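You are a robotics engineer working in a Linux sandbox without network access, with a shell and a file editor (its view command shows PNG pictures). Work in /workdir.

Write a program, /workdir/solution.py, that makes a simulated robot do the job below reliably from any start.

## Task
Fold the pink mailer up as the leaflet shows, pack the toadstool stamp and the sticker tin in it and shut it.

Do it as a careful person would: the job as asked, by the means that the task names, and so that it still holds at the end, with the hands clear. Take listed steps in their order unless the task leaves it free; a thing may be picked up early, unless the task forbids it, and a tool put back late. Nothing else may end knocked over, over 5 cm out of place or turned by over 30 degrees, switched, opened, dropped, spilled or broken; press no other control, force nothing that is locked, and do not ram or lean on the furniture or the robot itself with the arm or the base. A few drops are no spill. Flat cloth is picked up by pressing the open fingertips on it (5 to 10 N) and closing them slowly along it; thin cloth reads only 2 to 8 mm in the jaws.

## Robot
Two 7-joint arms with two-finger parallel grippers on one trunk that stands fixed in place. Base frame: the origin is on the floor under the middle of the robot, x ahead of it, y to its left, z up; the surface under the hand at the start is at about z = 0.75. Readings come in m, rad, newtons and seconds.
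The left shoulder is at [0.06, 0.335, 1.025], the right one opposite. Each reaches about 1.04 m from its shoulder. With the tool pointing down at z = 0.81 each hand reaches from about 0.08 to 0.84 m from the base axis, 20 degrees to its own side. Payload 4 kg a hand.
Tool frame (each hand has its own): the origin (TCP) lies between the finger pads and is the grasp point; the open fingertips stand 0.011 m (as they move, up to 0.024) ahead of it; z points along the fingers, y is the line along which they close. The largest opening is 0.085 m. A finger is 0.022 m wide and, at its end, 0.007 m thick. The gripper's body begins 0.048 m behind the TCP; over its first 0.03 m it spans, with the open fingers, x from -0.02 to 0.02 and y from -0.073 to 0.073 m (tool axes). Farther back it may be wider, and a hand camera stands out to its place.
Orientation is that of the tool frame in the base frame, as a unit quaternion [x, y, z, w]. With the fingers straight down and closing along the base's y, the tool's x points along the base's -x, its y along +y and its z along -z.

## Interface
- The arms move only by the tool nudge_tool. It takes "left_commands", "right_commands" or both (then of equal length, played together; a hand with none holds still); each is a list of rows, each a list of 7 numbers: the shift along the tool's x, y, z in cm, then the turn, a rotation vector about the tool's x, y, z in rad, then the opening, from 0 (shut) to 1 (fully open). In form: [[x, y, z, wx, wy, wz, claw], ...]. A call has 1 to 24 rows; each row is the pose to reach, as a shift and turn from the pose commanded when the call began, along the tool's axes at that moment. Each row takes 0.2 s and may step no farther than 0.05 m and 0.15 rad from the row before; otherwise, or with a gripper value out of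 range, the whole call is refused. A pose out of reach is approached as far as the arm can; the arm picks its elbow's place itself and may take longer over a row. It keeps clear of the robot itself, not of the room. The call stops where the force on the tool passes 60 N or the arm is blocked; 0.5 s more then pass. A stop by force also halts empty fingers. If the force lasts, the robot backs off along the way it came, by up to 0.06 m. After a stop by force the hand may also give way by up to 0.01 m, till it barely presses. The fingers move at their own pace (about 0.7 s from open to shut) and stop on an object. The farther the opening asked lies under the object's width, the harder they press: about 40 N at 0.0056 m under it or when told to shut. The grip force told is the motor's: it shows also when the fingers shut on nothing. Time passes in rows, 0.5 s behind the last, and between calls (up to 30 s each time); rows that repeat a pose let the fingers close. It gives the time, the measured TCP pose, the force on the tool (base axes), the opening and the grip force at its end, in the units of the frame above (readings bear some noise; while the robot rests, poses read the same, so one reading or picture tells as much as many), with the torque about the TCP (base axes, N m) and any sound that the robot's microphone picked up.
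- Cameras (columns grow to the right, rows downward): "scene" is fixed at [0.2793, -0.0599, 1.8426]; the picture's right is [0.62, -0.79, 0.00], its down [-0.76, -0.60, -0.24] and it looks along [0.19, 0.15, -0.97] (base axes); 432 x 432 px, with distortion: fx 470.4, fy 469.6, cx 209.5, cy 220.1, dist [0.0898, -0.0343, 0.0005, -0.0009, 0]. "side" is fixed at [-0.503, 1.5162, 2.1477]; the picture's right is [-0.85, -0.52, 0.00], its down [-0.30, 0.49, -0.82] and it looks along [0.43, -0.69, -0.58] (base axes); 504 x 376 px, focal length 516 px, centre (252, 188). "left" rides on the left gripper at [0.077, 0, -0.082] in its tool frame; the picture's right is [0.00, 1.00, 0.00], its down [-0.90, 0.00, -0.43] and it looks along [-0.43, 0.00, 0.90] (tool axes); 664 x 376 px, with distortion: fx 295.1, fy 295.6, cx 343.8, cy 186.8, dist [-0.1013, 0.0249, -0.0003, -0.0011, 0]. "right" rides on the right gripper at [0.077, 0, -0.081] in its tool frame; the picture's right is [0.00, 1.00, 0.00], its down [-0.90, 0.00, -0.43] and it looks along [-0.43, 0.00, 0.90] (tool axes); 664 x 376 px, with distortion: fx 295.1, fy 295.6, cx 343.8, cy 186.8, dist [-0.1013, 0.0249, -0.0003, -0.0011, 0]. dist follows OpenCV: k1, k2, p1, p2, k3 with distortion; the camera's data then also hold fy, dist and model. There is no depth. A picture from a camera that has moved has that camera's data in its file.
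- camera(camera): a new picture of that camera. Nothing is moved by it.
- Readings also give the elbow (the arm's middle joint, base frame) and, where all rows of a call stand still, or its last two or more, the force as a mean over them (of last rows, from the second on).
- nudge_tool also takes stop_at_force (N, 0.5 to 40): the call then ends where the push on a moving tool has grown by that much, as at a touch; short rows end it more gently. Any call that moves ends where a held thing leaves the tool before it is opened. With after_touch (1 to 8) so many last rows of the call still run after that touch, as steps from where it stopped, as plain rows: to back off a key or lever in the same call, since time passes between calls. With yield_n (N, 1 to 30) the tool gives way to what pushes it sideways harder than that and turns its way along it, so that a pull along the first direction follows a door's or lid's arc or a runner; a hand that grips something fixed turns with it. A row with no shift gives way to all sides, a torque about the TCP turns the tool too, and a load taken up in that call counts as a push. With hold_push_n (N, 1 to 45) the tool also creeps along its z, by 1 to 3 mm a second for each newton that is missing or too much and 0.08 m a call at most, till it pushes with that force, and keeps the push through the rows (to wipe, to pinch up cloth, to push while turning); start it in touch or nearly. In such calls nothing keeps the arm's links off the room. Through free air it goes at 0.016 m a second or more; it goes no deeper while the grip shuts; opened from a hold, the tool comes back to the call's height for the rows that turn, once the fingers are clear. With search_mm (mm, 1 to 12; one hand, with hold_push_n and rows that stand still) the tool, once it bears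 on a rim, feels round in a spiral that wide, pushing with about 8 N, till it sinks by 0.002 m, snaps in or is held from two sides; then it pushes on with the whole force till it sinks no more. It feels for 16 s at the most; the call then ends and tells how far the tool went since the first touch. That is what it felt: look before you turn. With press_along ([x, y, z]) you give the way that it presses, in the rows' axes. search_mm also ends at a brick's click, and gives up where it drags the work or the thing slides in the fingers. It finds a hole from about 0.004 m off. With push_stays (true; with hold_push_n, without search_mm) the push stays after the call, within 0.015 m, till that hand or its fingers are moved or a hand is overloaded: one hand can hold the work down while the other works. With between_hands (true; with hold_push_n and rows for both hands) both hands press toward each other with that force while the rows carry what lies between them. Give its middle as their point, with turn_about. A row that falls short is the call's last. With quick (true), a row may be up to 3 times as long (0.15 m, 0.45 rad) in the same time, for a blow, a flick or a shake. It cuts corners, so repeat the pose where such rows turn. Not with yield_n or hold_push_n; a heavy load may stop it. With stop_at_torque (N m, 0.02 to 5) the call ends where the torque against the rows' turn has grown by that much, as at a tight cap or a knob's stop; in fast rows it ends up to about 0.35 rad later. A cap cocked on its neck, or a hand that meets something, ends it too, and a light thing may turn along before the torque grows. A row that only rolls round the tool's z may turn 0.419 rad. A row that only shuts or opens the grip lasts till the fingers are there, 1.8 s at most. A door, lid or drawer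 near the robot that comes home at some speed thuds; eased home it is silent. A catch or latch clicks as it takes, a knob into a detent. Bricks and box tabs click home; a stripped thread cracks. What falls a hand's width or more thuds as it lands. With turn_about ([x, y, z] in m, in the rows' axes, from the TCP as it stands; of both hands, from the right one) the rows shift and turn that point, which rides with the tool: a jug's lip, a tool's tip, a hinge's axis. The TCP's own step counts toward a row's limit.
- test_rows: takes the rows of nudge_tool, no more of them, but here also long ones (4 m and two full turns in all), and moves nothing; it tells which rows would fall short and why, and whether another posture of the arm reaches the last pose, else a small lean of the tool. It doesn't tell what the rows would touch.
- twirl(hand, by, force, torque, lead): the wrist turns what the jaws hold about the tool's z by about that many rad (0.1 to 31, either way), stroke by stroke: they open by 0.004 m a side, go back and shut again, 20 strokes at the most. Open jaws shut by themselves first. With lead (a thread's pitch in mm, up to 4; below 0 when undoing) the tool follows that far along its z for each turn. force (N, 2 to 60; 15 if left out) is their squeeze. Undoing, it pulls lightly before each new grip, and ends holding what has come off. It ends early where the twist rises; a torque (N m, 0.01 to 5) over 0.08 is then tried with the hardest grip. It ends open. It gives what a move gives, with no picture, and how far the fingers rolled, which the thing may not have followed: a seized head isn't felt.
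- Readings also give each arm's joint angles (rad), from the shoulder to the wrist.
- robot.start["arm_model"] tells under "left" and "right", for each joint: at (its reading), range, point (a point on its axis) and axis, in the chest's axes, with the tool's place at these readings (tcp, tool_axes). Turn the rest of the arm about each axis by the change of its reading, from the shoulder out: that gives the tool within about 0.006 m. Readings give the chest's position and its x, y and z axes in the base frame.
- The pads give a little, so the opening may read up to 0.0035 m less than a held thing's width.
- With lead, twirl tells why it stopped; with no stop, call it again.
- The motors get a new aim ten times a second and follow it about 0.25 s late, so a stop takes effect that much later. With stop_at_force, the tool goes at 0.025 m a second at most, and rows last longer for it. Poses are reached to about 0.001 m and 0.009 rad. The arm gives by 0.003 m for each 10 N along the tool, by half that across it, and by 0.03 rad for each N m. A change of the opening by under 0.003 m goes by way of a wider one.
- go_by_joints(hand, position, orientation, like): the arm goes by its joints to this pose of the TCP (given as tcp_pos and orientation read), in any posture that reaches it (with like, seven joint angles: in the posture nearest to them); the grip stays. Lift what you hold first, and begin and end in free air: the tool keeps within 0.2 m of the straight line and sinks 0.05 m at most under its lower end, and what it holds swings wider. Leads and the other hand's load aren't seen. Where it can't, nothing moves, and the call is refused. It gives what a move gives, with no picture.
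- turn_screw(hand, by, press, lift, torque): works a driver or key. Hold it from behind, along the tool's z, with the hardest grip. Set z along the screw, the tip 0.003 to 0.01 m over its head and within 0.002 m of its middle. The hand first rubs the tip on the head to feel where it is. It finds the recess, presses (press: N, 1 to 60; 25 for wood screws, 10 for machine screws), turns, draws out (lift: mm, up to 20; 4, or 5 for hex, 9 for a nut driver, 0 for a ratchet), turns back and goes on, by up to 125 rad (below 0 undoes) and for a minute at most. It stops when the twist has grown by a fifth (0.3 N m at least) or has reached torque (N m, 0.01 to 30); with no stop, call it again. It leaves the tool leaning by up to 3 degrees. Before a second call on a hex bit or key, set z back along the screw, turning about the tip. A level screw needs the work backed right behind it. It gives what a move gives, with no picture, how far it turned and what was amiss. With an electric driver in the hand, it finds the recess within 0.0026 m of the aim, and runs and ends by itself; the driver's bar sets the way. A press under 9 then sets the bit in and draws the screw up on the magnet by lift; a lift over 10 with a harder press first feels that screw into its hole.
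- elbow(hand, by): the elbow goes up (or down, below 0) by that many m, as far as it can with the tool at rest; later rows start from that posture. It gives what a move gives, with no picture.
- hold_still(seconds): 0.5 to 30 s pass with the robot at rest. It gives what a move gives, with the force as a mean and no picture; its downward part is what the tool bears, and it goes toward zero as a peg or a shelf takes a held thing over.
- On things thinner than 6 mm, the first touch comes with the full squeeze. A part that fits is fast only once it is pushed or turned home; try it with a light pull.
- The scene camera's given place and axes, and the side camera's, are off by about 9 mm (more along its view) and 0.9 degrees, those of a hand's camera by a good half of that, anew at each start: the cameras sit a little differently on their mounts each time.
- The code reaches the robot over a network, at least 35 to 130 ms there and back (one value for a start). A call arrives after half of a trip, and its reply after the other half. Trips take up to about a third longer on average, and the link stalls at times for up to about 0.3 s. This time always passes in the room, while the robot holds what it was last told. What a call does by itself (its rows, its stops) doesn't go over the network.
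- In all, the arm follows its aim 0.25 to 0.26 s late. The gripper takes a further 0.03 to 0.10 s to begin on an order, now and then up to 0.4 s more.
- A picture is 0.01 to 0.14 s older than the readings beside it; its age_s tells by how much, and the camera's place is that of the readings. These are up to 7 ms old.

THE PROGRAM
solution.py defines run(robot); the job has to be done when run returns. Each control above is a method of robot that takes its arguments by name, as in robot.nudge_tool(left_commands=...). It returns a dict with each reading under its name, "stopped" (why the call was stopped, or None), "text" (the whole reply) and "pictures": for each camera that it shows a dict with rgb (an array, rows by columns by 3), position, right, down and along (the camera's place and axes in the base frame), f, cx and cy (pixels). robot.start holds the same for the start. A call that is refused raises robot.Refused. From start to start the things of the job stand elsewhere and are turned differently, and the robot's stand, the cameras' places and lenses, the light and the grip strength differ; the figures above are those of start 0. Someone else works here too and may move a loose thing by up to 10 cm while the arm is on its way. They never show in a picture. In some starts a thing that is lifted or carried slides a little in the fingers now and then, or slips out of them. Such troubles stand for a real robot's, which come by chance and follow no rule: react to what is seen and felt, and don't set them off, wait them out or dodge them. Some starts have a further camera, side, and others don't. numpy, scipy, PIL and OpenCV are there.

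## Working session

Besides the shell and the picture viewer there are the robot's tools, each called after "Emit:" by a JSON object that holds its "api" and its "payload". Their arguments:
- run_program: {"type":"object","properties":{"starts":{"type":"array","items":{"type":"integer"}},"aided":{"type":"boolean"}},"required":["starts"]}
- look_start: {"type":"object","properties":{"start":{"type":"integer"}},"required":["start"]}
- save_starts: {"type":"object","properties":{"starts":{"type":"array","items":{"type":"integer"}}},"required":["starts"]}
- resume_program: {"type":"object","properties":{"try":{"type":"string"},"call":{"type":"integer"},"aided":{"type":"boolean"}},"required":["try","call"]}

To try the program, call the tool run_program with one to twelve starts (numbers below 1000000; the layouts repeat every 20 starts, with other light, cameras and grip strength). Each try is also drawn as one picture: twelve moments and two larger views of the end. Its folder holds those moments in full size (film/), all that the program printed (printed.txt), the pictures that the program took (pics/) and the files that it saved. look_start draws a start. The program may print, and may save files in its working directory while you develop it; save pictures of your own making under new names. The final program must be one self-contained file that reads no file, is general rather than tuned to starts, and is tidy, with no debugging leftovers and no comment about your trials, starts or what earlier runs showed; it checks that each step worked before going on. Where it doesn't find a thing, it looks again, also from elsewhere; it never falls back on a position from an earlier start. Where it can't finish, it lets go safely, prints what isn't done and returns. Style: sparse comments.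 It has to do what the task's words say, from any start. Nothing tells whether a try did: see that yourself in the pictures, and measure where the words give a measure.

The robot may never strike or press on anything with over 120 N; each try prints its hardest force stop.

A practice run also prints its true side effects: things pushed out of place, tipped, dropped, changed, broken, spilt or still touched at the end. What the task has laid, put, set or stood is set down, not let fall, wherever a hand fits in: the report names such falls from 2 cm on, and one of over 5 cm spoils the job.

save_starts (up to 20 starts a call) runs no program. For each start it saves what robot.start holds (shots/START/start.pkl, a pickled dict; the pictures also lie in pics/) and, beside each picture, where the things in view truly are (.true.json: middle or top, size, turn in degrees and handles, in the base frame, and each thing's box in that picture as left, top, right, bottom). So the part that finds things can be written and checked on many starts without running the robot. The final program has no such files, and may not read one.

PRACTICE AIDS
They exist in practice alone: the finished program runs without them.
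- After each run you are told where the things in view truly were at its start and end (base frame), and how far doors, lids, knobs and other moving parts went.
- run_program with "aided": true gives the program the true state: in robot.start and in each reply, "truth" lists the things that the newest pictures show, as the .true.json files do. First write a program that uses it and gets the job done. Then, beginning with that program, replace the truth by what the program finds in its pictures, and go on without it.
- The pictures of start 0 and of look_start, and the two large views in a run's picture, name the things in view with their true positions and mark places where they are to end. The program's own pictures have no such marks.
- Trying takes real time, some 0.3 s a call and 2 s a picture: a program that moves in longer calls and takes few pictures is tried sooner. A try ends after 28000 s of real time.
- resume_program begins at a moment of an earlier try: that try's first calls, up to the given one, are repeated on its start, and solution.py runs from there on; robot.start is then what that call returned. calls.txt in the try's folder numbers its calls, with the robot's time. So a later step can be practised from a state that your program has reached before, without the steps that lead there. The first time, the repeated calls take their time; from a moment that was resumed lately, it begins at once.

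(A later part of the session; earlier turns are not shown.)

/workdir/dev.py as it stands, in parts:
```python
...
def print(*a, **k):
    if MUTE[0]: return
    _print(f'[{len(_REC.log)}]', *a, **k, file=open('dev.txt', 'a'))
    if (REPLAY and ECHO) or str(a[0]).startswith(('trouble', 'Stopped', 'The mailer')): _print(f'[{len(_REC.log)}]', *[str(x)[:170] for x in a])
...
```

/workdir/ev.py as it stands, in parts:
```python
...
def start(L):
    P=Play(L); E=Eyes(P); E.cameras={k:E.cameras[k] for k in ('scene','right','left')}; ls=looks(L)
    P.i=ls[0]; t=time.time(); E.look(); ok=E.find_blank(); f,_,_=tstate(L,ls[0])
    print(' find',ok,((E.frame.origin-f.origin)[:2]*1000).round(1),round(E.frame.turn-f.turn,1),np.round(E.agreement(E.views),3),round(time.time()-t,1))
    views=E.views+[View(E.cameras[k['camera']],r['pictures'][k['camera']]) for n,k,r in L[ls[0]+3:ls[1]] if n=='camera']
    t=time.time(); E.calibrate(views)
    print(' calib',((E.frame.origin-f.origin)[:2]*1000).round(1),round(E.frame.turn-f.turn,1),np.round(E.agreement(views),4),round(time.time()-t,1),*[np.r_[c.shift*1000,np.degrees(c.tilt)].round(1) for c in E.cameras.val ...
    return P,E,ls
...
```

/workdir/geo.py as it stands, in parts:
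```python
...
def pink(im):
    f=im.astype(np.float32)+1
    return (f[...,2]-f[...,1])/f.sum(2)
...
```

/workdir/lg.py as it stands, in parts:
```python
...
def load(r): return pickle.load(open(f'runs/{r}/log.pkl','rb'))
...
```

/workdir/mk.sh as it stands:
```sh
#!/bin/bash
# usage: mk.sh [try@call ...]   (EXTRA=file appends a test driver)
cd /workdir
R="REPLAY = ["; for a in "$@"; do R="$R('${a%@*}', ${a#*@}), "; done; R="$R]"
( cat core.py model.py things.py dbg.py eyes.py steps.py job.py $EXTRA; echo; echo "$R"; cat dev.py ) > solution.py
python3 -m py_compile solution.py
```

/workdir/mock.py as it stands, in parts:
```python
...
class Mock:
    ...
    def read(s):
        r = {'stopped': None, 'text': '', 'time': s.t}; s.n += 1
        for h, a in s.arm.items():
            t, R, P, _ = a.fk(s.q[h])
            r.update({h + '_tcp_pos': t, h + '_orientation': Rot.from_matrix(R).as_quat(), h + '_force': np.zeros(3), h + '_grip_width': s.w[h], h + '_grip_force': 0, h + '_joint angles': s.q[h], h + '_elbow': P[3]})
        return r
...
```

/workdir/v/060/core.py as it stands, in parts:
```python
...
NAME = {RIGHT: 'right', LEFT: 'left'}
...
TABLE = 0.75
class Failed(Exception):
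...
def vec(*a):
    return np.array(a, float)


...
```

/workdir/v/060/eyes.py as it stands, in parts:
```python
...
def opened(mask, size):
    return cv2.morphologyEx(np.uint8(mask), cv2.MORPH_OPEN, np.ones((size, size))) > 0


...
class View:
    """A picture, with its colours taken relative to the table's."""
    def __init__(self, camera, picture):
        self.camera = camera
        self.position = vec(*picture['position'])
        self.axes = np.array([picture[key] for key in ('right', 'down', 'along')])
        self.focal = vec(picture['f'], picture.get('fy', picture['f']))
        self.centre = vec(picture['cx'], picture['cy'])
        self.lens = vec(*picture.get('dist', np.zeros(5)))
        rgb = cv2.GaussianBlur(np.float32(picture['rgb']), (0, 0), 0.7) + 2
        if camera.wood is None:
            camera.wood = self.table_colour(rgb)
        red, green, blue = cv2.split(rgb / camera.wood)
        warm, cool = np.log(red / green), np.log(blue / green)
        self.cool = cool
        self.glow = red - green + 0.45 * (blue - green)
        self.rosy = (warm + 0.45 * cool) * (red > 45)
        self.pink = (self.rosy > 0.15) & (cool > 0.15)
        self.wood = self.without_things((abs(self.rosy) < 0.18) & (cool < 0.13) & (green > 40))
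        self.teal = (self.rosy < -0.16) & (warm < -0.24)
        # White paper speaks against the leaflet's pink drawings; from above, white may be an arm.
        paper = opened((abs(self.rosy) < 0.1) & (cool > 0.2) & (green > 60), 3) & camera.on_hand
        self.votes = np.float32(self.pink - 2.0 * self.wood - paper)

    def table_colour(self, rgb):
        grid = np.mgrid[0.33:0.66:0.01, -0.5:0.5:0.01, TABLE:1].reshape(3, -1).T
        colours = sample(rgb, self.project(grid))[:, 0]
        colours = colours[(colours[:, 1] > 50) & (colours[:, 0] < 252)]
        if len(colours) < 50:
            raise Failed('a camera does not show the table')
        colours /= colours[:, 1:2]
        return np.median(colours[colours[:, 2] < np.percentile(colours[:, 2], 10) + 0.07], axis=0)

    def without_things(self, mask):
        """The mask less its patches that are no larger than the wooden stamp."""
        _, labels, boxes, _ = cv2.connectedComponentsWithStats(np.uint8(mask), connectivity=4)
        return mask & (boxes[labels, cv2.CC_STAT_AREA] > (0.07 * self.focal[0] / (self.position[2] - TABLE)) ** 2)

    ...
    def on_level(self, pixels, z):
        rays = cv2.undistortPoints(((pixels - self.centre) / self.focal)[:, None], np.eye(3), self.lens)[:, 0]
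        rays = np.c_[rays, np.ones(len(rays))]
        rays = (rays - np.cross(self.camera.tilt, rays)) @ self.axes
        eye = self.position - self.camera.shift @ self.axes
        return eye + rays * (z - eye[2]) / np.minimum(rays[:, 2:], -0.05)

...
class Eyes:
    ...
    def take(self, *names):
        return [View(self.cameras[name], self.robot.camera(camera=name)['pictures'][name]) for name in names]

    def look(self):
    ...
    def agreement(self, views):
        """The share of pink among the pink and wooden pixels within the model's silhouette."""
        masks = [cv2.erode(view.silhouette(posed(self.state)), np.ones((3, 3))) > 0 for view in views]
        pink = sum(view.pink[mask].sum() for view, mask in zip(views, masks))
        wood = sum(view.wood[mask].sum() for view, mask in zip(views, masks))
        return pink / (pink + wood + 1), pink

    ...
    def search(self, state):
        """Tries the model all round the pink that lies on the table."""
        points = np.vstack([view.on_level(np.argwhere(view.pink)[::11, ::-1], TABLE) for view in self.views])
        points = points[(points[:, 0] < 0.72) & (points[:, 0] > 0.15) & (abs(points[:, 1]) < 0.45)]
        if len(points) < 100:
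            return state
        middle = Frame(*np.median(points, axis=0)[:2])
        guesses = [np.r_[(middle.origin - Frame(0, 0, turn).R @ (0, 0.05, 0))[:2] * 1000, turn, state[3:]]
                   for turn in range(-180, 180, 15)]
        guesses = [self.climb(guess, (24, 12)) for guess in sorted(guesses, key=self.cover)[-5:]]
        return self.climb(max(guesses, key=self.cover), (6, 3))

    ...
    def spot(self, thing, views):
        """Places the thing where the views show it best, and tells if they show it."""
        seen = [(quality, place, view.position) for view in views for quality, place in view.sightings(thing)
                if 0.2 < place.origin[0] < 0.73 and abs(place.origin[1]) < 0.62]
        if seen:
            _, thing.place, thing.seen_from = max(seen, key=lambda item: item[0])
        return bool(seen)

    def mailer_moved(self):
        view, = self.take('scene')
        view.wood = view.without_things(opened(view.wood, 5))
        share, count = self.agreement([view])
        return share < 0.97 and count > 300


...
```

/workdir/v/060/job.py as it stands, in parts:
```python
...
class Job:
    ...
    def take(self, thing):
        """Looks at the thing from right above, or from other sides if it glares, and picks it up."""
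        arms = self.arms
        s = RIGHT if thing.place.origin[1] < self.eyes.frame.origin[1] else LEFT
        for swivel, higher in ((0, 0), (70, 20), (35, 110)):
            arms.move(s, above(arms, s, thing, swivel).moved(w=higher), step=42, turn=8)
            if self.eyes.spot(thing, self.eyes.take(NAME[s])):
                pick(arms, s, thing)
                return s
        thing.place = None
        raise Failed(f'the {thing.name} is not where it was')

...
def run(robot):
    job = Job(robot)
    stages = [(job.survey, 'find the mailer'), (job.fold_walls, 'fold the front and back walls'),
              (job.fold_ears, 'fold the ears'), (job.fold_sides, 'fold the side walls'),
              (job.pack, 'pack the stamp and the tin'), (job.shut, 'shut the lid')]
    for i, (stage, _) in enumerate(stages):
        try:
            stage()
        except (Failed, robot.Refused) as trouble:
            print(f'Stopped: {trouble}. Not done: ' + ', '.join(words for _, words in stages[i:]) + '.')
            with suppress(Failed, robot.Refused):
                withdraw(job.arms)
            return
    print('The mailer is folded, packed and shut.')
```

```bash
cd /workdir && python3 - <<'E'
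import re
s=open('eyes.py').read()
s=s.replace("""        rgb = cv2.GaussianBlur(np.float32(picture['rgb']), (0, 0), 0.7) + 2
""","""        if np.mean(np.min(picture['rgb'], axis=2) > 248) > 0.4:
            raise Failed('the picture is washed out')
        rgb = cv2.GaussianBlur(np.float32(picture['rgb']), (0, 0), 0.7) + 2
""")
s=s.replace("raise Failed('a camera does not show the table')","raise Failed('the picture does not show the table')")
s=s.replace("""        return [View(self.cameras[name], self.robot.camera(camera=name)['pictures'][name]) for name in names]
""","""        \"\"\"New views, less those that are of no use.\"\"\"
        views = []
        for name in names:
            with suppress(Failed):
                views.append(View(self.cameras[name], self.robot.camera(camera=name)['pictures'][name]))
        return views
""")
s=s.replace("""        points = np.vstack([view.on_level(np.argwhere(view.pink)[::11, ::-1], TABLE) for view in self.views])
""","""        points = np.reshape([point for view in self.views if view.pink.any()
                             for point in view.on_level(np.argwhere(view.pink)[::11, ::-1], TABLE)], (-1, 3))
""")
s=s.replace("""        view, = self.take('scene')
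        view.wood = view.without_things(opened(view.wood, 5))
        share, count = self.agreement([view])
""","""        views = self.take('scene')
        for view in views:
            view.wood = view.without_things(opened(view.wood, 5))
        share, count = self.agreement(views)
""")
open('eyes.py','w').write(s)
s=open('job.py').read()
s=s.replace("if self.eyes.spot(thing, self.eyes.take(NAME[s])):","if self.eyes.spot(thing, self.eyes.take(NAME[s]) or self.eyes.views):")
s=s.replace("        except (Failed, robot.Refused) as trouble:\n            print(f'Stopped","        except Exception as trouble:\n            print(f'Stopped")
open('job.py','w').write(s)
E
cat > t18.py <<'E'

# test driver: one camera gives only white pictures, chosen by layout
import pickle as _pk
_run0 = run
def run(robot):
    here = vec(*robot.start['left_tcp_pos'])
    lay = min(range(20), key=lambda i: np.linalg.norm(here - _pk.load(open(f'/workdir/shots/{i}/start.pkl', 'rb'))['left_tcp_pos']))
    blind = BLIND.get(lay)
    print('trouble? layout', lay, 'blind', blind)
    take = Eyes.take
    class Cam:
        def camera(self, camera):
            r = robot.camera(camera=camera)
            if camera == blind:
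                r = {**r, 'pictures': {camera: {**r['pictures'][camera], 'rgb': np.full_like(r['pictures'][camera]['rgb'], 255)}}}
            return r
    init = Eyes.__init__
    Eyes.__init__ = lambda self, _: init(self, Cam())
    _run0(robot)
BLIND = {0: 'left', 1: 'left', 2: 'left', 3: 'right', 4: 'right', 6: 'right', 7: 'right', 8: 'scene', 9: 'scene', 10: 'scene'}
E
python3 - <<'E'
import pickle
for i in (5,1005,1025,6,1006): print(i,pickle.load(open(f'/workdir/shots/{i}/start.pkl','rb'))['left_tcp_pos'])
E
EXTRA=t18.py ./mk.sh; cat ev.py; cat ev2.py
```

```text
5 [0.5183, 0.1637, 1.0363]
1005 [0.527, 0.1323, 1.0192]
1025 [0.5238, 0.1445, 1.0187]
6 [0.5194, 0.1601, 1.0206]
1006 [0.4845, 0.2458, 1.0132]
import sys,time,pickle,re
from lg import load
src=''.join(open(f).read() for f in ('core.py','model.py','things.py','dbg.py','eyes.py'))
exec(compile(src,'src','exec'))
class Play:
    def __init__(s,L): s.L=L; s.i=0
    def camera(s,camera):
        n,k,r=s.L[s.i]; assert n=='camera' and k['camera']==camera,(s.i,n,k); s.i+=1; return r
def looks(L):
    return [i for i in range(len(L)-2) if all(L[i+j][0]=='camera' and L[i+j][1]['camera']==c for j,c in enumerate(('scene','right','left')))]
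def tstate(L,i,back=0):
    T={}
    for j in list(range(max(0,i-back),i+3)):
        if not isinstance(L[j][2],str): T.update({t['name']:t for t in L[j][2].get('truth',[])})
    r={'truth':list(T.values())}; f=true_frame(r); TT=truth(r)
    return f,{v:TT[k]['now'] for k,v in TRUE_NAMES.items() if k in TT},TT
def draw(E,out='v/a.png'):
    T=[]
    for v in E.views:
        im=np.clip(v.glow*2+50,0,255).astype('u1'); im=cv2.cvtColor(cv2.resize(im,None,fx=2,fy=2,interpolation=cv2.INTER_CUBIC),cv2.COLOR_GRAY2BGR)
        for n,(R,t) in posed(E.state).items(): cv2.polylines(im,[np.int32((v.project(PANELS[n][3]@R.T+t)*2+.5)*8)],True,(0,0,255),1,cv2.LINE_AA,3)
        T.append(im)
    a=np.vstack([T[1][:560,:1328],T[2][:560,:1328]]); b=np.zeros((1120,600,3),'u1'); h=min(864,T[0].shape[0]); b[:h]=T[0][:h,130:730]
    cv2.imwrite(out,np.hstack([a,b]))
def short(k): return k if isinstance(k,str) else k[0]+''.join('+' if x>0 else '-' for x in k[1:])
def start(L):
    P=Play(L); E=Eyes(P); E.cameras={k:E.cameras[k] for k in ('scene','right','left')}; ls=looks(L)
    P.i=ls[0]; t=time.time(); E.look(); ok=E.find_blank(); f,_,_=tstate(L,ls[0])
    print(' find',ok,((E.frame.origin-f.origin)[:2]*1000).round(1),round(E.frame.turn-f.turn,1),np.round(E.agreement(E.views),3),round(time.time()-t,1))
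    views=E.views+[View(E.cameras[k['camera']],r['pictures'][k['camera']]) for n,k,r in L[ls[0]+3:ls[1]] if n=='camera']
    t=time.time(); E.calibrate(views)
    print(' calib',((E.frame.origin-f.origin)[:2]*1000).round(1),round(E.frame.turn-f.turn,1),np.round(E.agreement(views),4),round(time.time()-t,1),*[np.r_[c.shift*1000,np.degrees(c.tilt)].round(1) for c in E.cameras.values()])
    return P,E,ls
if __name__=='__main__':
  for run in sys.argv[1:]:
    L=load(run)['log']; print(run); P,E,ls=start(L)
from ev import *
def expect(w):
    s=RIGHT if 'right' in w else LEFT; e=BACK if 'back' in w else FRONT
    if 'outer wall' in w: return {('outer',s):42}
    if w.startswith('lift'): return {('wall',e):44}
    if w.startswith('stand'): return {('wall',e):84,('ear',RIGHT,e):-15,('ear',LEFT,e):-15}
    if 'ears' in w: return {('ear',s,x):89 for x in (BACK,FRONT)}
    if 'inner wall' in w: return {('outer',s):90,('top',s):82,('inner',s):98,('wall',BACK):89,('wall',FRONT):86}
    if 'wing' in w: return {('wing',s):91}
    if 'tuck' in w: return {'tuck':44}
    if 'lid' in w: return {'lid':91,'tuck':89}
    return {}
def runit(run,stop=None,verbose=True):
    run,*par=run.split('+'); L=load(run)['log']; print(run); P,E,ls=start(L)
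    marks=[(int(a),b) for a,b in re.findall(r'\[(\d+)\] > (.*)',open(f'runs/{run}/printed.txt').read())]
    for p in par: marks=[(int(a),b) for a,b in re.findall(r'\[(\d+)\] > (.*)',open(f'runs/{p}/printed.txt').read()) if int(a)<marks[0][0]]+marks
    for k,i in enumerate(ls[1:],1):
        w=[b for a,b in marks if ls[k-1]+3<=a<=i]; w=w[-1] if w else ''
        f,A,TT=tstate(L,i); near=Frame(*f.origin[:2]+.004,f.turn+2) if 'slide' in w else E.frame
        f,A2,TT=tstate(L,i,2); A={**A2,**A}
        W_=[j for j in range(ls[k-1]+3,i) if L[j][0]=='camera' and L[j][1]['camera']=='scene']
        for j in W_: P.i=j; print('   watch',np.round(E.agreement(E.take('scene')),3).tolist(),end='')
        P.i=i; E.look(); t=time.time(); ok=E.follow(near,expect(w)); a=E.angles
        print(f'{k} {w[:22]:22s}',ok,f'{E.agreement(E.views)[0]:.3f}',((E.frame.origin-f.origin)[:2]*1000).round(1),round((E.frame.turn-f.turn+180)%360-180,1),f'{time.time()-t:.1f}s',
              ' '.join(f'{short(n)}={a[n]:.0f}/{A[n]:.0f}' for n in a if n in A and abs(a[n]-A[n])>2.5),'|',' '.join(f'{short(n)}={a[n]:.0f}' for n in a if n not in A and n[0]=='wall' and a[n]>5))
        if k==stop: draw(E); break
    return E
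if __name__=='__main__':
    for r in sys.argv[1:]: r,*s=r.split('@'); runit(r,int(s[0]) if s else None)
```

```bash
cd /workdir && cat > t18.py <<'E'

# test driver: one camera gives only white pictures, chosen by layout
import json as _js
_run0 = run
def run(robot):
    def centre(things): return vec(*next(t for t in things if t['name'] == 'pink mailer')['centre'])
    here = centre(robot.start['truth'])
    lay = min(range(20), key=lambda i: np.linalg.norm(here - centre(_js.load(open(f'/workdir/shots/{i}/pics/000_scene.true.json'))['things'])))
    blind = BLIND.get(lay)
    print('trouble? layout', lay, 'blind', blind)
    class Cam:
        def camera(self, camera):
            r = robot.camera(camera=camera)
            if camera == blind:
                r = {**r, 'pictures': {camera: {**r['pictures'][camera], 'rgb': np.full_like(r['pictures'][camera]['rgb'], 255)}}}
            return r
    init = Eyes.__init__
    Eyes.__init__ = lambda self, _: init(self, Cam())
    _run0(robot)
BLIND = {0: 'left', 1: 'left', 2: 'left', 3: 'right', 4: 'right', 6: 'right', 7: 'right', 8: 'scene', 9: 'scene', 10: 'scene'}
E
python3 - <<'E'
import json
for i in list(range(20))+[1005,1025]:
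    T=json.load(open(f'/workdir/shots/{i}/pics/000_scene.true.json'))['things']
    print(i,[ (t['centre'],t['yaw']) for t in T if t['name']=='pink mailer'])
E
EXTRA=t18.py ./mk.sh
```

```text
0 [([0.506, -0.005, 0.751], -128.0)]
1 [([0.538, 0.055, 0.751], 163.0)]
2 [([0.409, 0.038, 0.751], -93.0)]
3 [([0.386, -0.08, 0.751], -66.0)]
4 [([0.438, 0.109, 0.751], -86.0)]
5 [([0.426, -0.031, 0.751], -92.0)]
6 [([0.306, 0.036, 0.751], -76.0)]
7 [([0.475, -0.044, 0.751], -135.0)]
8 [([0.47, 0.014, 0.751], -59.0)]
9 [([0.449, 0.018, 0.751], 3.0)]
10 [([0.426, -0.073, 0.751], -62.0)]
11 [([0.523, 0.014, 0.751], -147.0)]
12 [([0.412, -0.001, 0.751], -147.0)]
13 [([0.421, 0.04, 0.751], -171.0)]
14 [([0.482, 0.082, 0.751], -119.0)]
15 [([0.447, 0.014, 0.751], -44.0)]
16 [([0.397, -0.089, 0.751], -88.0)]
17 [([0.422, -0.05, 0.751], -135.0)]
18 [([0.458, 0.128, 0.751], 169.0)]
19 [([0.315, 0.134, 0.751], -79.0)]
1005 [([0.426, -0.031, 0.751], -92.0)]
1025 [([0.426, -0.031, 0.751], -92.0)]
```

Emit:
{"api": "run_program", "payload": {"starts": [125,1000,1001,1002,1003,1004,1006,1007,1008,1009], "aided": true}}

```text
start 125: the program ran to its end; ended at 815 s after 451 calls; force stops 0; side effects: none; picture: runs/066_start125/film.png
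truly, at the start (base frame, m): pink mailer middle [0.426, -0.031, 0.751], turned -92.0 degrees; toadstool stamp middle [0.508, 0.376, 0.759], turned -102.0 degrees; pink mailer inside top [0.43, -0.031, 0.753], turned -92.0 degrees; sticker tin middle [0.428, -0.413, 0.758], turned -43.0 degrees; pink mailer right inner wall middle [0.419, -0.214, 0.751], turned to 0.0 degrees (shut 90.0, open 0.0); pink mailer right back ear middle [0.503, -0.143, 0.751], turned to 0.0 degrees (shut 90.0, open 0.0); pink mailer right wall top middle [0.42, -0.182, 0.751], turned to 0.0 degrees (shut 90.0, open 0.0); pink mailer right lid wing middle [0.587, -0.136, 0.751], turned to 0.0 degrees (shut 90.0, open 0.0); pink mailer right outer wall middle [0.421, -0.149, 0.751], turned to -0.0 degrees (shut 90.0, open 0.0); pink mailer left inner wall middle [0.433, 0.152, 0.751], turned to 0.0 degrees (shut 90.0, open 0.0); pink mailer left wall top middle [0.432, 0.12, 0.751], turned to 0.0 degrees (shut 90.0, open 0.0); pink mailer right front ear middle [0.34, -0.136, 0.751], turned to -0.0 degrees (shut 90.0, open 0.0); pink mailer left outer wall middle [0.431, 0.087, 0.751], turned to -0.0 degrees (shut 90.0, open 0.0); pink mailer back wall middle [0.509, -0.034, 0.751], turned to -0.0 degrees (shut 90.0, open 0.0); pink mailer left front ear middle [0.349, 0.081, 0.751], turned to -0.0 degrees (shut 90.0, open 0.0); pink mailer lid middle [0.59, -0.038, 0.751], turned to -0.0 degrees (shut 90.0, open 0.0)
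truly, at the end (base frame, m): pink mailer middle [0.532, 0.067, 0.751], turned -84.0 degrees; toadstool stamp middle [0.528, 0.116, 0.762], turned -173.0 degrees; pink mailer inside top [0.536, 0.068, 0.753], turned -84.0 degrees; sticker tin middle [0.531, 0.05, 0.761], turned 22.0 degrees; pink mailer right wall top middle [0.541, -0.017, 0.811], turned to 88.5 degrees (shut 90.0, open 0.0); pink mailer left wall top middle [0.524, 0.152, 0.811], turned to 90.0 degrees (shut 90.0, open 0.0); pink mailer right outer wall middle [0.541, -0.021, 0.781], turned to 89.5 degrees (shut 90.0, open 0.0); pink mailer left outer wall middle [0.523, 0.155, 0.781], turned to 89.5 degrees (shut 90.0, open 0.0); pink mailer right lid wing middle [0.541, -0.009, 0.787], turned to 90.9 degrees (shut 90.0, open 0.0); pink mailer left back ear middle [0.553, 0.155, 0.779], turned to 89.5 degrees (shut 90.0, open 0.0); pink mailer left lid wing middle [0.525, 0.144, 0.787], turned to 90.7 degrees (shut 90.0, open 0.0); pink mailer right front ear middle [0.511, -0.02, 0.78], turned to 89.5 degrees (shut 90.0, open 0.0); pink mailer right inner wall middle [0.541, -0.014, 0.782], turned to 90.8 degrees (shut 90.0, open 0.0); pink mailer left inner wall middle [0.524, 0.148, 0.782], turned to 89.3 degrees (shut 90.0, open 0.0); pink mailer left front ear middle [0.493, 0.149, 0.78], turned to 89.5 degrees (shut 90.0, open 0.0); pink mailer lid middle [0.533, 0.067, 0.808], turned to 91.3 degrees (shut 90.0, open 0.0)
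truly, parts that move: pink mailer right inner wall turns from 90 (shut) to 0 (open) degrees: 0 at the start, 0 to 105.6 on the way, 90.8 at the end; pink mailer right back ear turns from 90 (shut) to 0 (open) degrees: 0 at the start, -35.1 to 165 on the way, 89.5 at the end; pink mailer right wall top turns from 90 (shut) to 0 (open) degrees: 0 at the start, -0.8 to 99.2 on the way, 88.5 at the end; pink mailer right lid wing turns from 90 (shut) to 0 (open) degrees: 0 at the start, 0 to 172 on the way, 90.9 at the end; pink mailer right outer wall turns from 90 (shut) to 0 (open) degrees: -0 at the start, -0 to 90.4 on the way, 89.5 at the end; pink mailer left inner wall turns from 90 (shut) to 0 (open) degrees: 0 at the start, 0 to 99 on the way, 89.3 at the end; pink mailer left wall top turns from 90 (shut) to 0 (open) degrees: 0 at the start, -0.9 to 99 on the way, 90 at the end; pink mailer right front ear turns from 90 (shut) to 0 (open) degrees: -0 at the start, -38.3 to 172 on the way, 89.5 at the end
[0] trouble? layout 5 blind None
[21] trouble when trying to move the toadstool stamp out of the way: the toadstool stamp is not where it was
[451] The mailer is folded, packed and shut.
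END 532,67 6 t0 bw=91 fw=89 lbe=90 lfe=90 liw=89 llw=91 low=90 lwt=90 l=91 rbe=90 rfe=90 riw=91 rlw=91 row=90 rwt=88 tf=88

start 1000: the program ran to its end; ended at 780 s after 432 calls; force stops 0; side effects: none; picture: runs/066_start1000/film.png
truly, at the start (base frame, m): pink mailer middle [0.506, -0.005, 0.751], turned -128.0 degrees; toadstool stamp middle [0.492, 0.349, 0.759], turned -169.0 degrees; pink mailer inside top [0.509, -0.007, 0.753], turned -128.0 degrees; sticker tin middle [0.42, -0.338, 0.758], turned -7.0 degrees; pink mailer left front ear middle [0.508, 0.131, 0.751], turned to -0.0 degrees (shut 90.0, open 0.0); pink mailer left wall top middle [0.598, 0.114, 0.751], turned to 0.0 degrees (shut 90.0, open 0.0); pink mailer left outer wall middle [0.578, 0.088, 0.751], turned to -0.0 degrees (shut 90.0, open 0.0); pink mailer left inner wall middle [0.618, 0.14, 0.751], turned to 0.0 degrees (shut 90.0, open 0.0); pink mailer front wall middle [0.44, 0.046, 0.751], turned to 0.0 degrees (shut 90.0, open 0.0); pink mailer left back ear middle [0.637, 0.03, 0.751], turned to 0.0 degrees (shut 90.0, open 0.0); pink mailer right back ear middle [0.503, -0.14, 0.751], turned to 0.0 degrees (shut 90.0, open 0.0); pink mailer right lid wing middle [0.575, -0.184, 0.751], turned to 0.0 degrees (shut 90.0, open 0.0); pink mailer right wall top middle [0.413, -0.123, 0.751], turned to 0.0 degrees (shut 90.0, open 0.0); pink mailer right inner wall middle [0.393, -0.149, 0.751], turned to 0.0 degrees (shut 90.0, open 0.0); pink mailer right outer wall middle [0.433, -0.098, 0.751], turned to -0.0 degrees (shut 90.0, open 0.0); pink mailer back wall middle [0.571, -0.056, 0.751], turned to -0.0 degrees (shut 90.0, open 0.0)
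truly, at the end (base frame, m): pink mailer middle [0.53, 0.068, 0.751], turned -85.0 degrees; toadstool stamp middle [0.525, 0.113, 0.762], turned 7.0 degrees; pink mailer inside top [0.534, 0.069, 0.753], turned -85.0 degrees; sticker tin middle [0.53, 0.05, 0.761], turned 58.0 degrees; pink mailer right wall top middle [0.538, -0.017, 0.811], turned to 86.3 degrees (shut 90.0, open 0.0); pink mailer left wall top middle [0.523, 0.153, 0.811], turned to 90.4 degrees (shut 90.0, open 0.0); pink mailer right outer wall middle [0.539, -0.02, 0.781], turned to 89.5 degrees (shut 90.0, open 0.0); pink mailer left outer wall middle [0.522, 0.157, 0.781], turned to 89.5 degrees (shut 90.0, open 0.0); pink mailer right lid wing middle [0.538, -0.008, 0.788], turned to 90.8 degrees (shut 90.0, open 0.0); pink mailer left lid wing middle [0.524, 0.145, 0.788], turned to 90.5 degrees (shut 90.0, open 0.0); pink mailer left back ear middle [0.552, 0.156, 0.779], turned to 89.5 degrees (shut 90.0, open 0.0); pink mailer right inner wall middle [0.538, -0.013, 0.782], turned to 93.0 degrees (shut 90.0, open 0.0); pink mailer right front ear middle [0.508, -0.019, 0.78], turned to 89.5 degrees (shut 90.0, open 0.0); pink mailer left inner wall middle [0.523, 0.149, 0.781], turned to 88.9 degrees (shut 90.0, open 0.0); pink mailer right back ear middle [0.568, -0.014, 0.779], turned to 89.5 degrees (shut 90.0, open 0.0); pink mailer left front ear middle [0.492, 0.15, 0.78], turned to 89.5 degrees (shut 90.0, open 0.0)
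truly, parts that move: pink mailer left front ear turns from 90 (shut) to 0 (open) degrees: -0 at the start, -38.7 to 170.2 on the way, 89.5 at the end; pink mailer left wall top turns from 90 (shut) to 0 (open) degrees: 0 at the start, -0.9 to 99 on the way, 90.4 at the end; pink mailer left outer wall turns from 90 (shut) to 0 (open) degrees: -0 at the start, -0.1 to 90.4 on the way, 89.5 at the end; pink mailer left inner wall turns from 90 (shut) to 0 (open) degrees: 0 at the start, 0 to 108.2 on the way, 88.9 at the end; pink mailer front wall turns from 90 (shut) to 0 (open) degrees: 0 at the start, 0 to 152.7 on the way, 88.8 at the end; pink mailer left back ear turns from 90 (shut) to 0 (open) degrees: 0 at the start, -33.5 to 165.9 on the way, 89.5 at the end; pink mailer right back ear turns from 90 (shut) to 0 (open) degrees: 0 at the start, -33.5 to 166.7 on the way, 89.5 at the end; pink mailer right lid wing turns from 90 (shut) to 0 (open) degrees: 0 at the start, 0 to 172 on the way, 90.8 at the end
[0] trouble? layout 0 blind left
[432] The mailer is folded, packed and shut.
END 530,68 5 t0 bw=91 fw=89 lbe=90 lfe=90 liw=89 llw=90 low=90 lwt=90 l=90 rbe=90 rfe=90 riw=93 rlw=91 row=90 rwt=86 tf=89

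start 1001: the program ran to its end; ended at 799 s after 453 calls; force stops 0; side effects: none; picture: runs/066_start1001/film.png
truly, at the start (base frame, m): pink mailer middle [0.539, 0.055, 0.751], turned 163.0 degrees; toadstool stamp middle [0.472, 0.282, 0.759], turned 106.0 degrees; pink mailer inside top [0.537, 0.051, 0.753], turned 163.0 degrees; sticker tin middle [0.496, -0.25, 0.758], turned 150.0 degrees; pink mailer tuck flap middle [0.467, -0.177, 0.751], turned to -0.0 degrees (shut 90.0, open 0.0); pink mailer lid middle [0.49, -0.103, 0.751], turned to -0.0 degrees (shut 90.0, open 0.0); pink mailer left lid wing middle [0.584, -0.132, 0.751], turned to 0.0 degrees (shut 90.0, open 0.0); pink mailer right front ear middle [0.459, 0.165, 0.751], turned to -0.0 degrees (shut 90.0, open 0.0); pink mailer front wall middle [0.563, 0.134, 0.751], turned to 0.0 degrees (shut 90.0, open 0.0); pink mailer right outer wall middle [0.426, 0.089, 0.751], turned to -0.0 degrees (shut 90.0, open 0.0); pink mailer right lid wing middle [0.396, -0.074, 0.751], turned to 0.0 degrees (shut 90.0, open 0.0); pink mailer back wall middle [0.514, -0.025, 0.751], turned to -0.0 degrees (shut 90.0, open 0.0); pink mailer right wall top middle [0.394, 0.099, 0.751], turned to 0.0 degrees (shut 90.0, open 0.0); pink mailer left back ear middle [0.618, -0.055, 0.751], turned to 0.0 degrees (shut 90.0, open 0.0); pink mailer right inner wall middle [0.364, 0.109, 0.751], turned to 0.0 degrees (shut 90.0, open 0.0); pink mailer left front ear middle [0.666, 0.101, 0.751], turned to -0.0 degrees (shut 90.0, open 0.0)
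truly, at the end (base frame, m): pink mailer middle [0.527, 0.069, 0.751], turned -87.0 degrees; toadstool stamp middle [0.531, 0.114, 0.762], turned 1.0 degrees; pink mailer inside top [0.531, 0.07, 0.753], turned -87.0 degrees; sticker tin middle [0.53, 0.05, 0.761], turned -151.0 degrees; pink mailer right wall top middle [0.532, -0.016, 0.811], turned to 87.8 degrees (shut 90.0, open 0.0); pink mailer left wall top middle [0.522, 0.154, 0.811], turned to 88.9 degrees (shut 90.0, open 0.0); pink mailer left outer wall middle [0.522, 0.158, 0.781], turned to 89.5 degrees (shut 90.0, open 0.0); pink mailer right outer wall middle [0.532, -0.019, 0.781], turned to 89.5 degrees (shut 90.0, open 0.0); pink mailer left lid wing middle [0.525, 0.146, 0.787], turned to 90.4 degrees (shut 90.0, open 0.0); pink mailer right lid wing middle [0.533, -0.007, 0.787], turned to 90.2 degrees (shut 90.0, open 0.0); pink mailer left back ear middle [0.552, 0.156, 0.78], turned to 89.5 degrees (shut 90.0, open 0.0); pink mailer right inner wall middle [0.532, -0.012, 0.782], turned to 91.5 degrees (shut 90.0, open 0.0); pink mailer left inner wall middle [0.523, 0.151, 0.782], turned to 90.4 degrees (shut 90.0, open 0.0); pink mailer right back ear middle [0.562, -0.014, 0.78], turned to 89.5 degrees (shut 90.0, open 0.0); pink mailer right front ear middle [0.502, -0.017, 0.779], turned to 89.5 degrees (shut 90.0, open 0.0); pink mailer left front ear middle [0.493, 0.153, 0.779], turned to 89.5 degrees (shut 90.0, open 0.0)
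truly, parts that move: pink mailer tuck flap turns from 90 (shut) to 0 (open) degrees: -0 at the start, -0 to 109.8 on the way, 87.8 at the end; pink mailer lid turns from 90 (shut) to 0 (open) degrees: -0 at the start, -6.2 to 91.8 on the way, 91.8 at the end; pink mailer left lid wing turns from 90 (shut) to 0 (open) degrees: 0 at the start, 0 to 172 on the way, 90.4 at the end; pink mailer right front ear turns from 90 (shut) to 0 (open) degrees: -0 at the start, -41.3 to 170.1 on the way, 89.5 at the end; pink mailer front wall turns from 90 (shut) to 0 (open) degrees: 0 at the start, 0 to 153.5 on the way, 90.4 at the end; pink mailer right outer wall turns from 90 (shut) to 0 (open) degrees: -0 at the start, -0 to 90.4 on the way, 89.5 at the end; pink mailer right lid wing turns from 90 (shut) to 0 (open) degrees: 0 at the start, 0 to 172 on the way, 90.2 at the end; pink mailer back wall turns from 90 (shut) to 0 (open) degrees: -0 at the start, -0 to 150.2 on the way, 90.1 at the end
[0] trouble? layout 1 blind left
[453] The mailer is folded, packed and shut.
END 527,69 3 t0 bw=90 fw=90 lbe=90 lfe=90 liw=90 llw=90 low=90 lwt=89 l=92 rbe=90 rfe=90 riw=92 rlw=90 row=90 rwt=88 tf=88

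start 1002: the program ran to its end; ended at 799 s after 447 calls; force stops 0; side effects: none; picture: runs/066_start1002/film.png
truly, at the start (base frame, m): pink mailer middle [0.409, 0.038, 0.751], turned -93.0 degrees; toadstool stamp middle [0.341, 0.289, 0.759], turned -164.0 degrees; pink mailer inside top [0.413, 0.038, 0.753], turned -93.0 degrees; sticker tin middle [0.55, -0.229, 0.758], turned -116.0 degrees; pink mailer right back ear middle [0.485, -0.074, 0.751], turned to 0.0 degrees (shut 90.0, open 0.0); pink mailer left inner wall middle [0.418, 0.221, 0.751], turned to 0.0 degrees (shut 90.0, open 0.0); pink mailer right inner wall middle [0.399, -0.145, 0.751], turned to 0.0 degrees (shut 90.0, open 0.0); pink mailer right lid wing middle [0.568, -0.068, 0.751], turned to 0.0 degrees (shut 90.0, open 0.0); pink mailer right wall top middle [0.401, -0.112, 0.751], turned to 0.0 degrees (shut 90.0, open 0.0); pink mailer left wall top middle [0.416, 0.189, 0.751], turned to 0.0 degrees (shut 90.0, open 0.0); pink mailer right outer wall middle [0.403, -0.08, 0.751], turned to -0.0 degrees (shut 90.0, open 0.0); pink mailer left outer wall middle [0.415, 0.156, 0.751], turned to -0.0 degrees (shut 90.0, open 0.0); pink mailer left back ear middle [0.496, 0.142, 0.751], turned to 0.0 degrees (shut 90.0, open 0.0); pink mailer left front ear middle [0.333, 0.151, 0.751], turned to -0.0 degrees (shut 90.0, open 0.0); pink mailer back wall middle [0.492, 0.034, 0.751], turned to -0.0 degrees (shut 90.0, open 0.0); pink mailer lid middle [0.573, 0.03, 0.751], turned to -0.0 degrees (shut 90.0, open 0.0)
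truly, at the end (base frame, m): pink mailer middle [0.528, 0.081, 0.751], turned -86.0 degrees; toadstool stamp middle [0.521, 0.131, 0.762], turned -175.0 degrees; pink mailer right wall top middle [0.533, -0.004, 0.81], turned to 90.5 degrees (shut 90.0, open 0.0); pink mailer left wall top middle [0.522, 0.166, 0.811], turned to 86.5 degrees (shut 90.0, open 0.0); pink mailer right outer wall middle [0.533, -0.007, 0.781], turned to 89.5 degrees (shut 90.0, open 0.0); pink mailer right lid wing middle [0.533, 0.005, 0.788], turned to 90.8 degrees (shut 90.0, open 0.0); pink mailer left outer wall middle [0.522, 0.17, 0.781], turned to 89.5 degrees (shut 90.0, open 0.0); pink mailer left lid wing middle [0.523, 0.158, 0.788], turned to 90.8 degrees (shut 90.0, open 0.0); pink mailer right inner wall middle [0.533, 0.0, 0.781], turned to 88.8 degrees (shut 90.0, open 0.0); pink mailer left back ear middle [0.552, 0.168, 0.779], turned to 89.5 degrees (shut 90.0, open 0.0); pink mailer right front ear middle [0.502, -0.006, 0.78], turned to 89.5 degrees (shut 90.0, open 0.0); pink mailer right back ear middle [0.562, -0.002, 0.779], turned to 89.5 degrees (shut 90.0, open 0.0); pink mailer left inner wall middle [0.522, 0.163, 0.782], turned to 92.8 degrees (shut 90.0, open 0.0); pink mailer left front ear middle [0.492, 0.164, 0.78], turned to 89.5 degrees (shut 90.0, open 0.0); pink mailer lid middle [0.528, 0.081, 0.809], turned to 90.0 degrees (shut 90.0, open 0.0); pink mailer back wall middle [0.58, 0.085, 0.781], turned to 91.2 degrees (shut 90.0, open 0.0)
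truly, parts that move: pink mailer right back ear turns from 90 (shut) to 0 (open) degrees: 0 at the start, -30.5 to 167.5 on the way, 89.5 at the end; pink mailer left inner wall turns from 90 (shut) to 0 (open) degrees: 0 at the start, 0 to 109.9 on the way, 92.8 at the end; pink mailer right inner wall turns from 90 (shut) to 0 (open) degrees: 0 at the start, 0 to 109.6 on the way, 88.8 at the end; pink mailer right lid wing turns from 90 (shut) to 0 (open) degrees: 0 at the start, 0 to 172 on the way, 90.8 at the end; pink mailer right wall top turns from 90 (shut) to 0 (open) degrees: 0 at the start, -0.9 to 98.9 on the way, 90.5 at the end; pink mailer left wall top turns from 90 (shut) to 0 (open) degrees: 0 at the start, -0.8 to 99.1 on the way, 86.5 at the end; pink mailer right outer wall turns from 90 (shut) to 0 (open) degrees: -0 at the start, -0 to 90.4 on the way, 89.5 at the end; pink mailer left outer wall turns from 90 (shut) to 0 (open) degrees: -0 at the start, -0.1 to 90.4 on the way, 89.5 at the end
[0] trouble? layout 2 blind left
[447] The mailer is folded, packed and shut.
END 528,81 4 t0 bw=91 fw=89 lbe=90 lfe=90 liw=93 llw=91 low=90 lwt=86 l=90 rbe=90 rfe=90 riw=89 rlw=91 row=90 rwt=90 tf=90

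start 1003: the program ran to its end; ended at 777 s after 441 calls; force stops 0; side effects: none; picture: runs/066_start1003/film.png
truly, at the start (base frame, m): pink mailer middle [0.386, -0.079, 0.751], turned -66.0 degrees; toadstool stamp middle [0.431, 0.216, 0.759], turned 71.0 degrees; pink mailer inside top [0.389, -0.078, 0.753], turned -66.0 degrees; sticker tin middle [0.538, -0.335, 0.758], turned -167.0 degrees; pink mailer right inner wall middle [0.461, -0.246, 0.751], turned to 0.0 degrees (shut 90.0, open 0.0); pink mailer right wall top middle [0.448, -0.217, 0.751], turned to 0.0 degrees (shut 90.0, open 0.0); pink mailer left lid wing middle [0.496, 0.078, 0.751], turned to 0.0 degrees (shut 90.0, open 0.0); pink mailer left back ear middle [0.416, 0.053, 0.751], turned to 0.0 degrees (shut 90.0, open 0.0); pink mailer right outer wall middle [0.434, -0.187, 0.751], turned to -0.0 degrees (shut 90.0, open 0.0); pink mailer right back ear middle [0.505, -0.145, 0.751], turned to 0.0 degrees (shut 90.0, open 0.0); pink mailer left inner wall middle [0.311, 0.087, 0.751], turned to 0.0 degrees (shut 90.0, open 0.0); pink mailer left wall top middle [0.324, 0.058, 0.751], turned to 0.0 degrees (shut 90.0, open 0.0); pink mailer right front ear middle [0.356, -0.212, 0.751], turned to -0.0 degrees (shut 90.0, open 0.0); pink mailer left outer wall middle [0.337, 0.028, 0.751], turned to -0.0 degrees (shut 90.0, open 0.0); pink mailer lid middle [0.536, -0.012, 0.751], turned to -0.0 degrees (shut 90.0, open 0.0); pink mailer right lid wing middle [0.577, -0.101, 0.751], turned to 0.0 degrees (shut 90.0, open 0.0)
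truly, at the end (base frame, m): pink mailer middle [0.53, 0.072, 0.751], turned -86.0 degrees; toadstool stamp middle [0.527, 0.118, 0.762], turned 5.0 degrees; pink mailer inside top [0.534, 0.073, 0.753], turned -86.0 degrees; sticker tin middle [0.541, 0.055, 0.761], turned -102.0 degrees; pink mailer right wall top middle [0.536, -0.013, 0.811], turned to 87.3 degrees (shut 90.0, open 0.0); pink mailer left wall top middle [0.524, 0.157, 0.811], turned to 86.1 degrees (shut 90.0, open 0.0); pink mailer right outer wall middle [0.537, -0.016, 0.781], turned to 89.5 degrees (shut 90.0, open 0.0); pink mailer right lid wing middle [0.536, -0.004, 0.788], turned to 90.6 degrees (shut 90.0, open 0.0); pink mailer left outer wall middle [0.524, 0.161, 0.781], turned to 89.5 degrees (shut 90.0, open 0.0); pink mailer right inner wall middle [0.536, -0.009, 0.782], turned to 92.0 degrees (shut 90.0, open 0.0); pink mailer right front ear middle [0.506, -0.015, 0.78], turned to 89.5 degrees (shut 90.0, open 0.0); pink mailer left lid wing middle [0.525, 0.149, 0.788], turned to 90.7 degrees (shut 90.0, open 0.0); pink mailer left back ear middle [0.553, 0.159, 0.779], turned to 89.5 degrees (shut 90.0, open 0.0); pink mailer right back ear middle [0.566, -0.01, 0.779], turned to 89.5 degrees (shut 90.0, open 0.0); pink mailer left inner wall middle [0.524, 0.154, 0.782], turned to 93.1 degrees (shut 90.0, open 0.0); pink mailer left front ear middle [0.493, 0.155, 0.78], turned to 89.5 degrees (shut 90.0, open 0.0)
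truly, parts that move: pink mailer right inner wall turns from 90 (shut) to 0 (open) degrees: 0 at the start, 0 to 105.1 on the way, 92 at the end; pink mailer right wall top turns from 90 (shut) to 0 (open) degrees: 0 at the start, -0.9 to 99.3 on the way, 87.3 at the end; pink mailer left lid wing turns from 90 (shut) to 0 (open) degrees: 0 at the start, 0 to 172 on the way, 90.7 at the end; pink mailer left back ear turns from 90 (shut) to 0 (open) degrees: 0 at the start, -25.4 to 167 on the way, 89.5 at the end; pink mailer right outer wall turns from 90 (shut) to 0 (open) degrees: -0 at the start, -0.1 to 90.4 on the way, 89.5 at the end; pink mailer right back ear turns from 90 (shut) to 0 (open) degrees: 0 at the start, -25.4 to 164.1 on the way, 89.5 at the end; pink mailer left inner wall turns from 90 (shut) to 0 (open) degrees: 0 at the start, -0.1 to 108.9 on the way, 93.1 at the end; pink mailer left wall top turns from 90 (shut) to 0 (open) degrees: 0 at the start, -0.9 to 99.1 on the way, 86.1 at the end
[0] trouble? layout 3 blind right
[441] The mailer is folded, packed and shut.
END 530,72 4 t0 bw=91 fw=88 lbe=90 lfe=90 liw=93 llw=91 low=90 lwt=86 l=90 rbe=90 rfe=90 riw=92 rlw=91 row=90 rwt=87 tf=90

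start 1004: the program ran to its end; ended at 820 s after 446 calls; force stops 0; side effects: none; picture: runs/066_start1004/film.png
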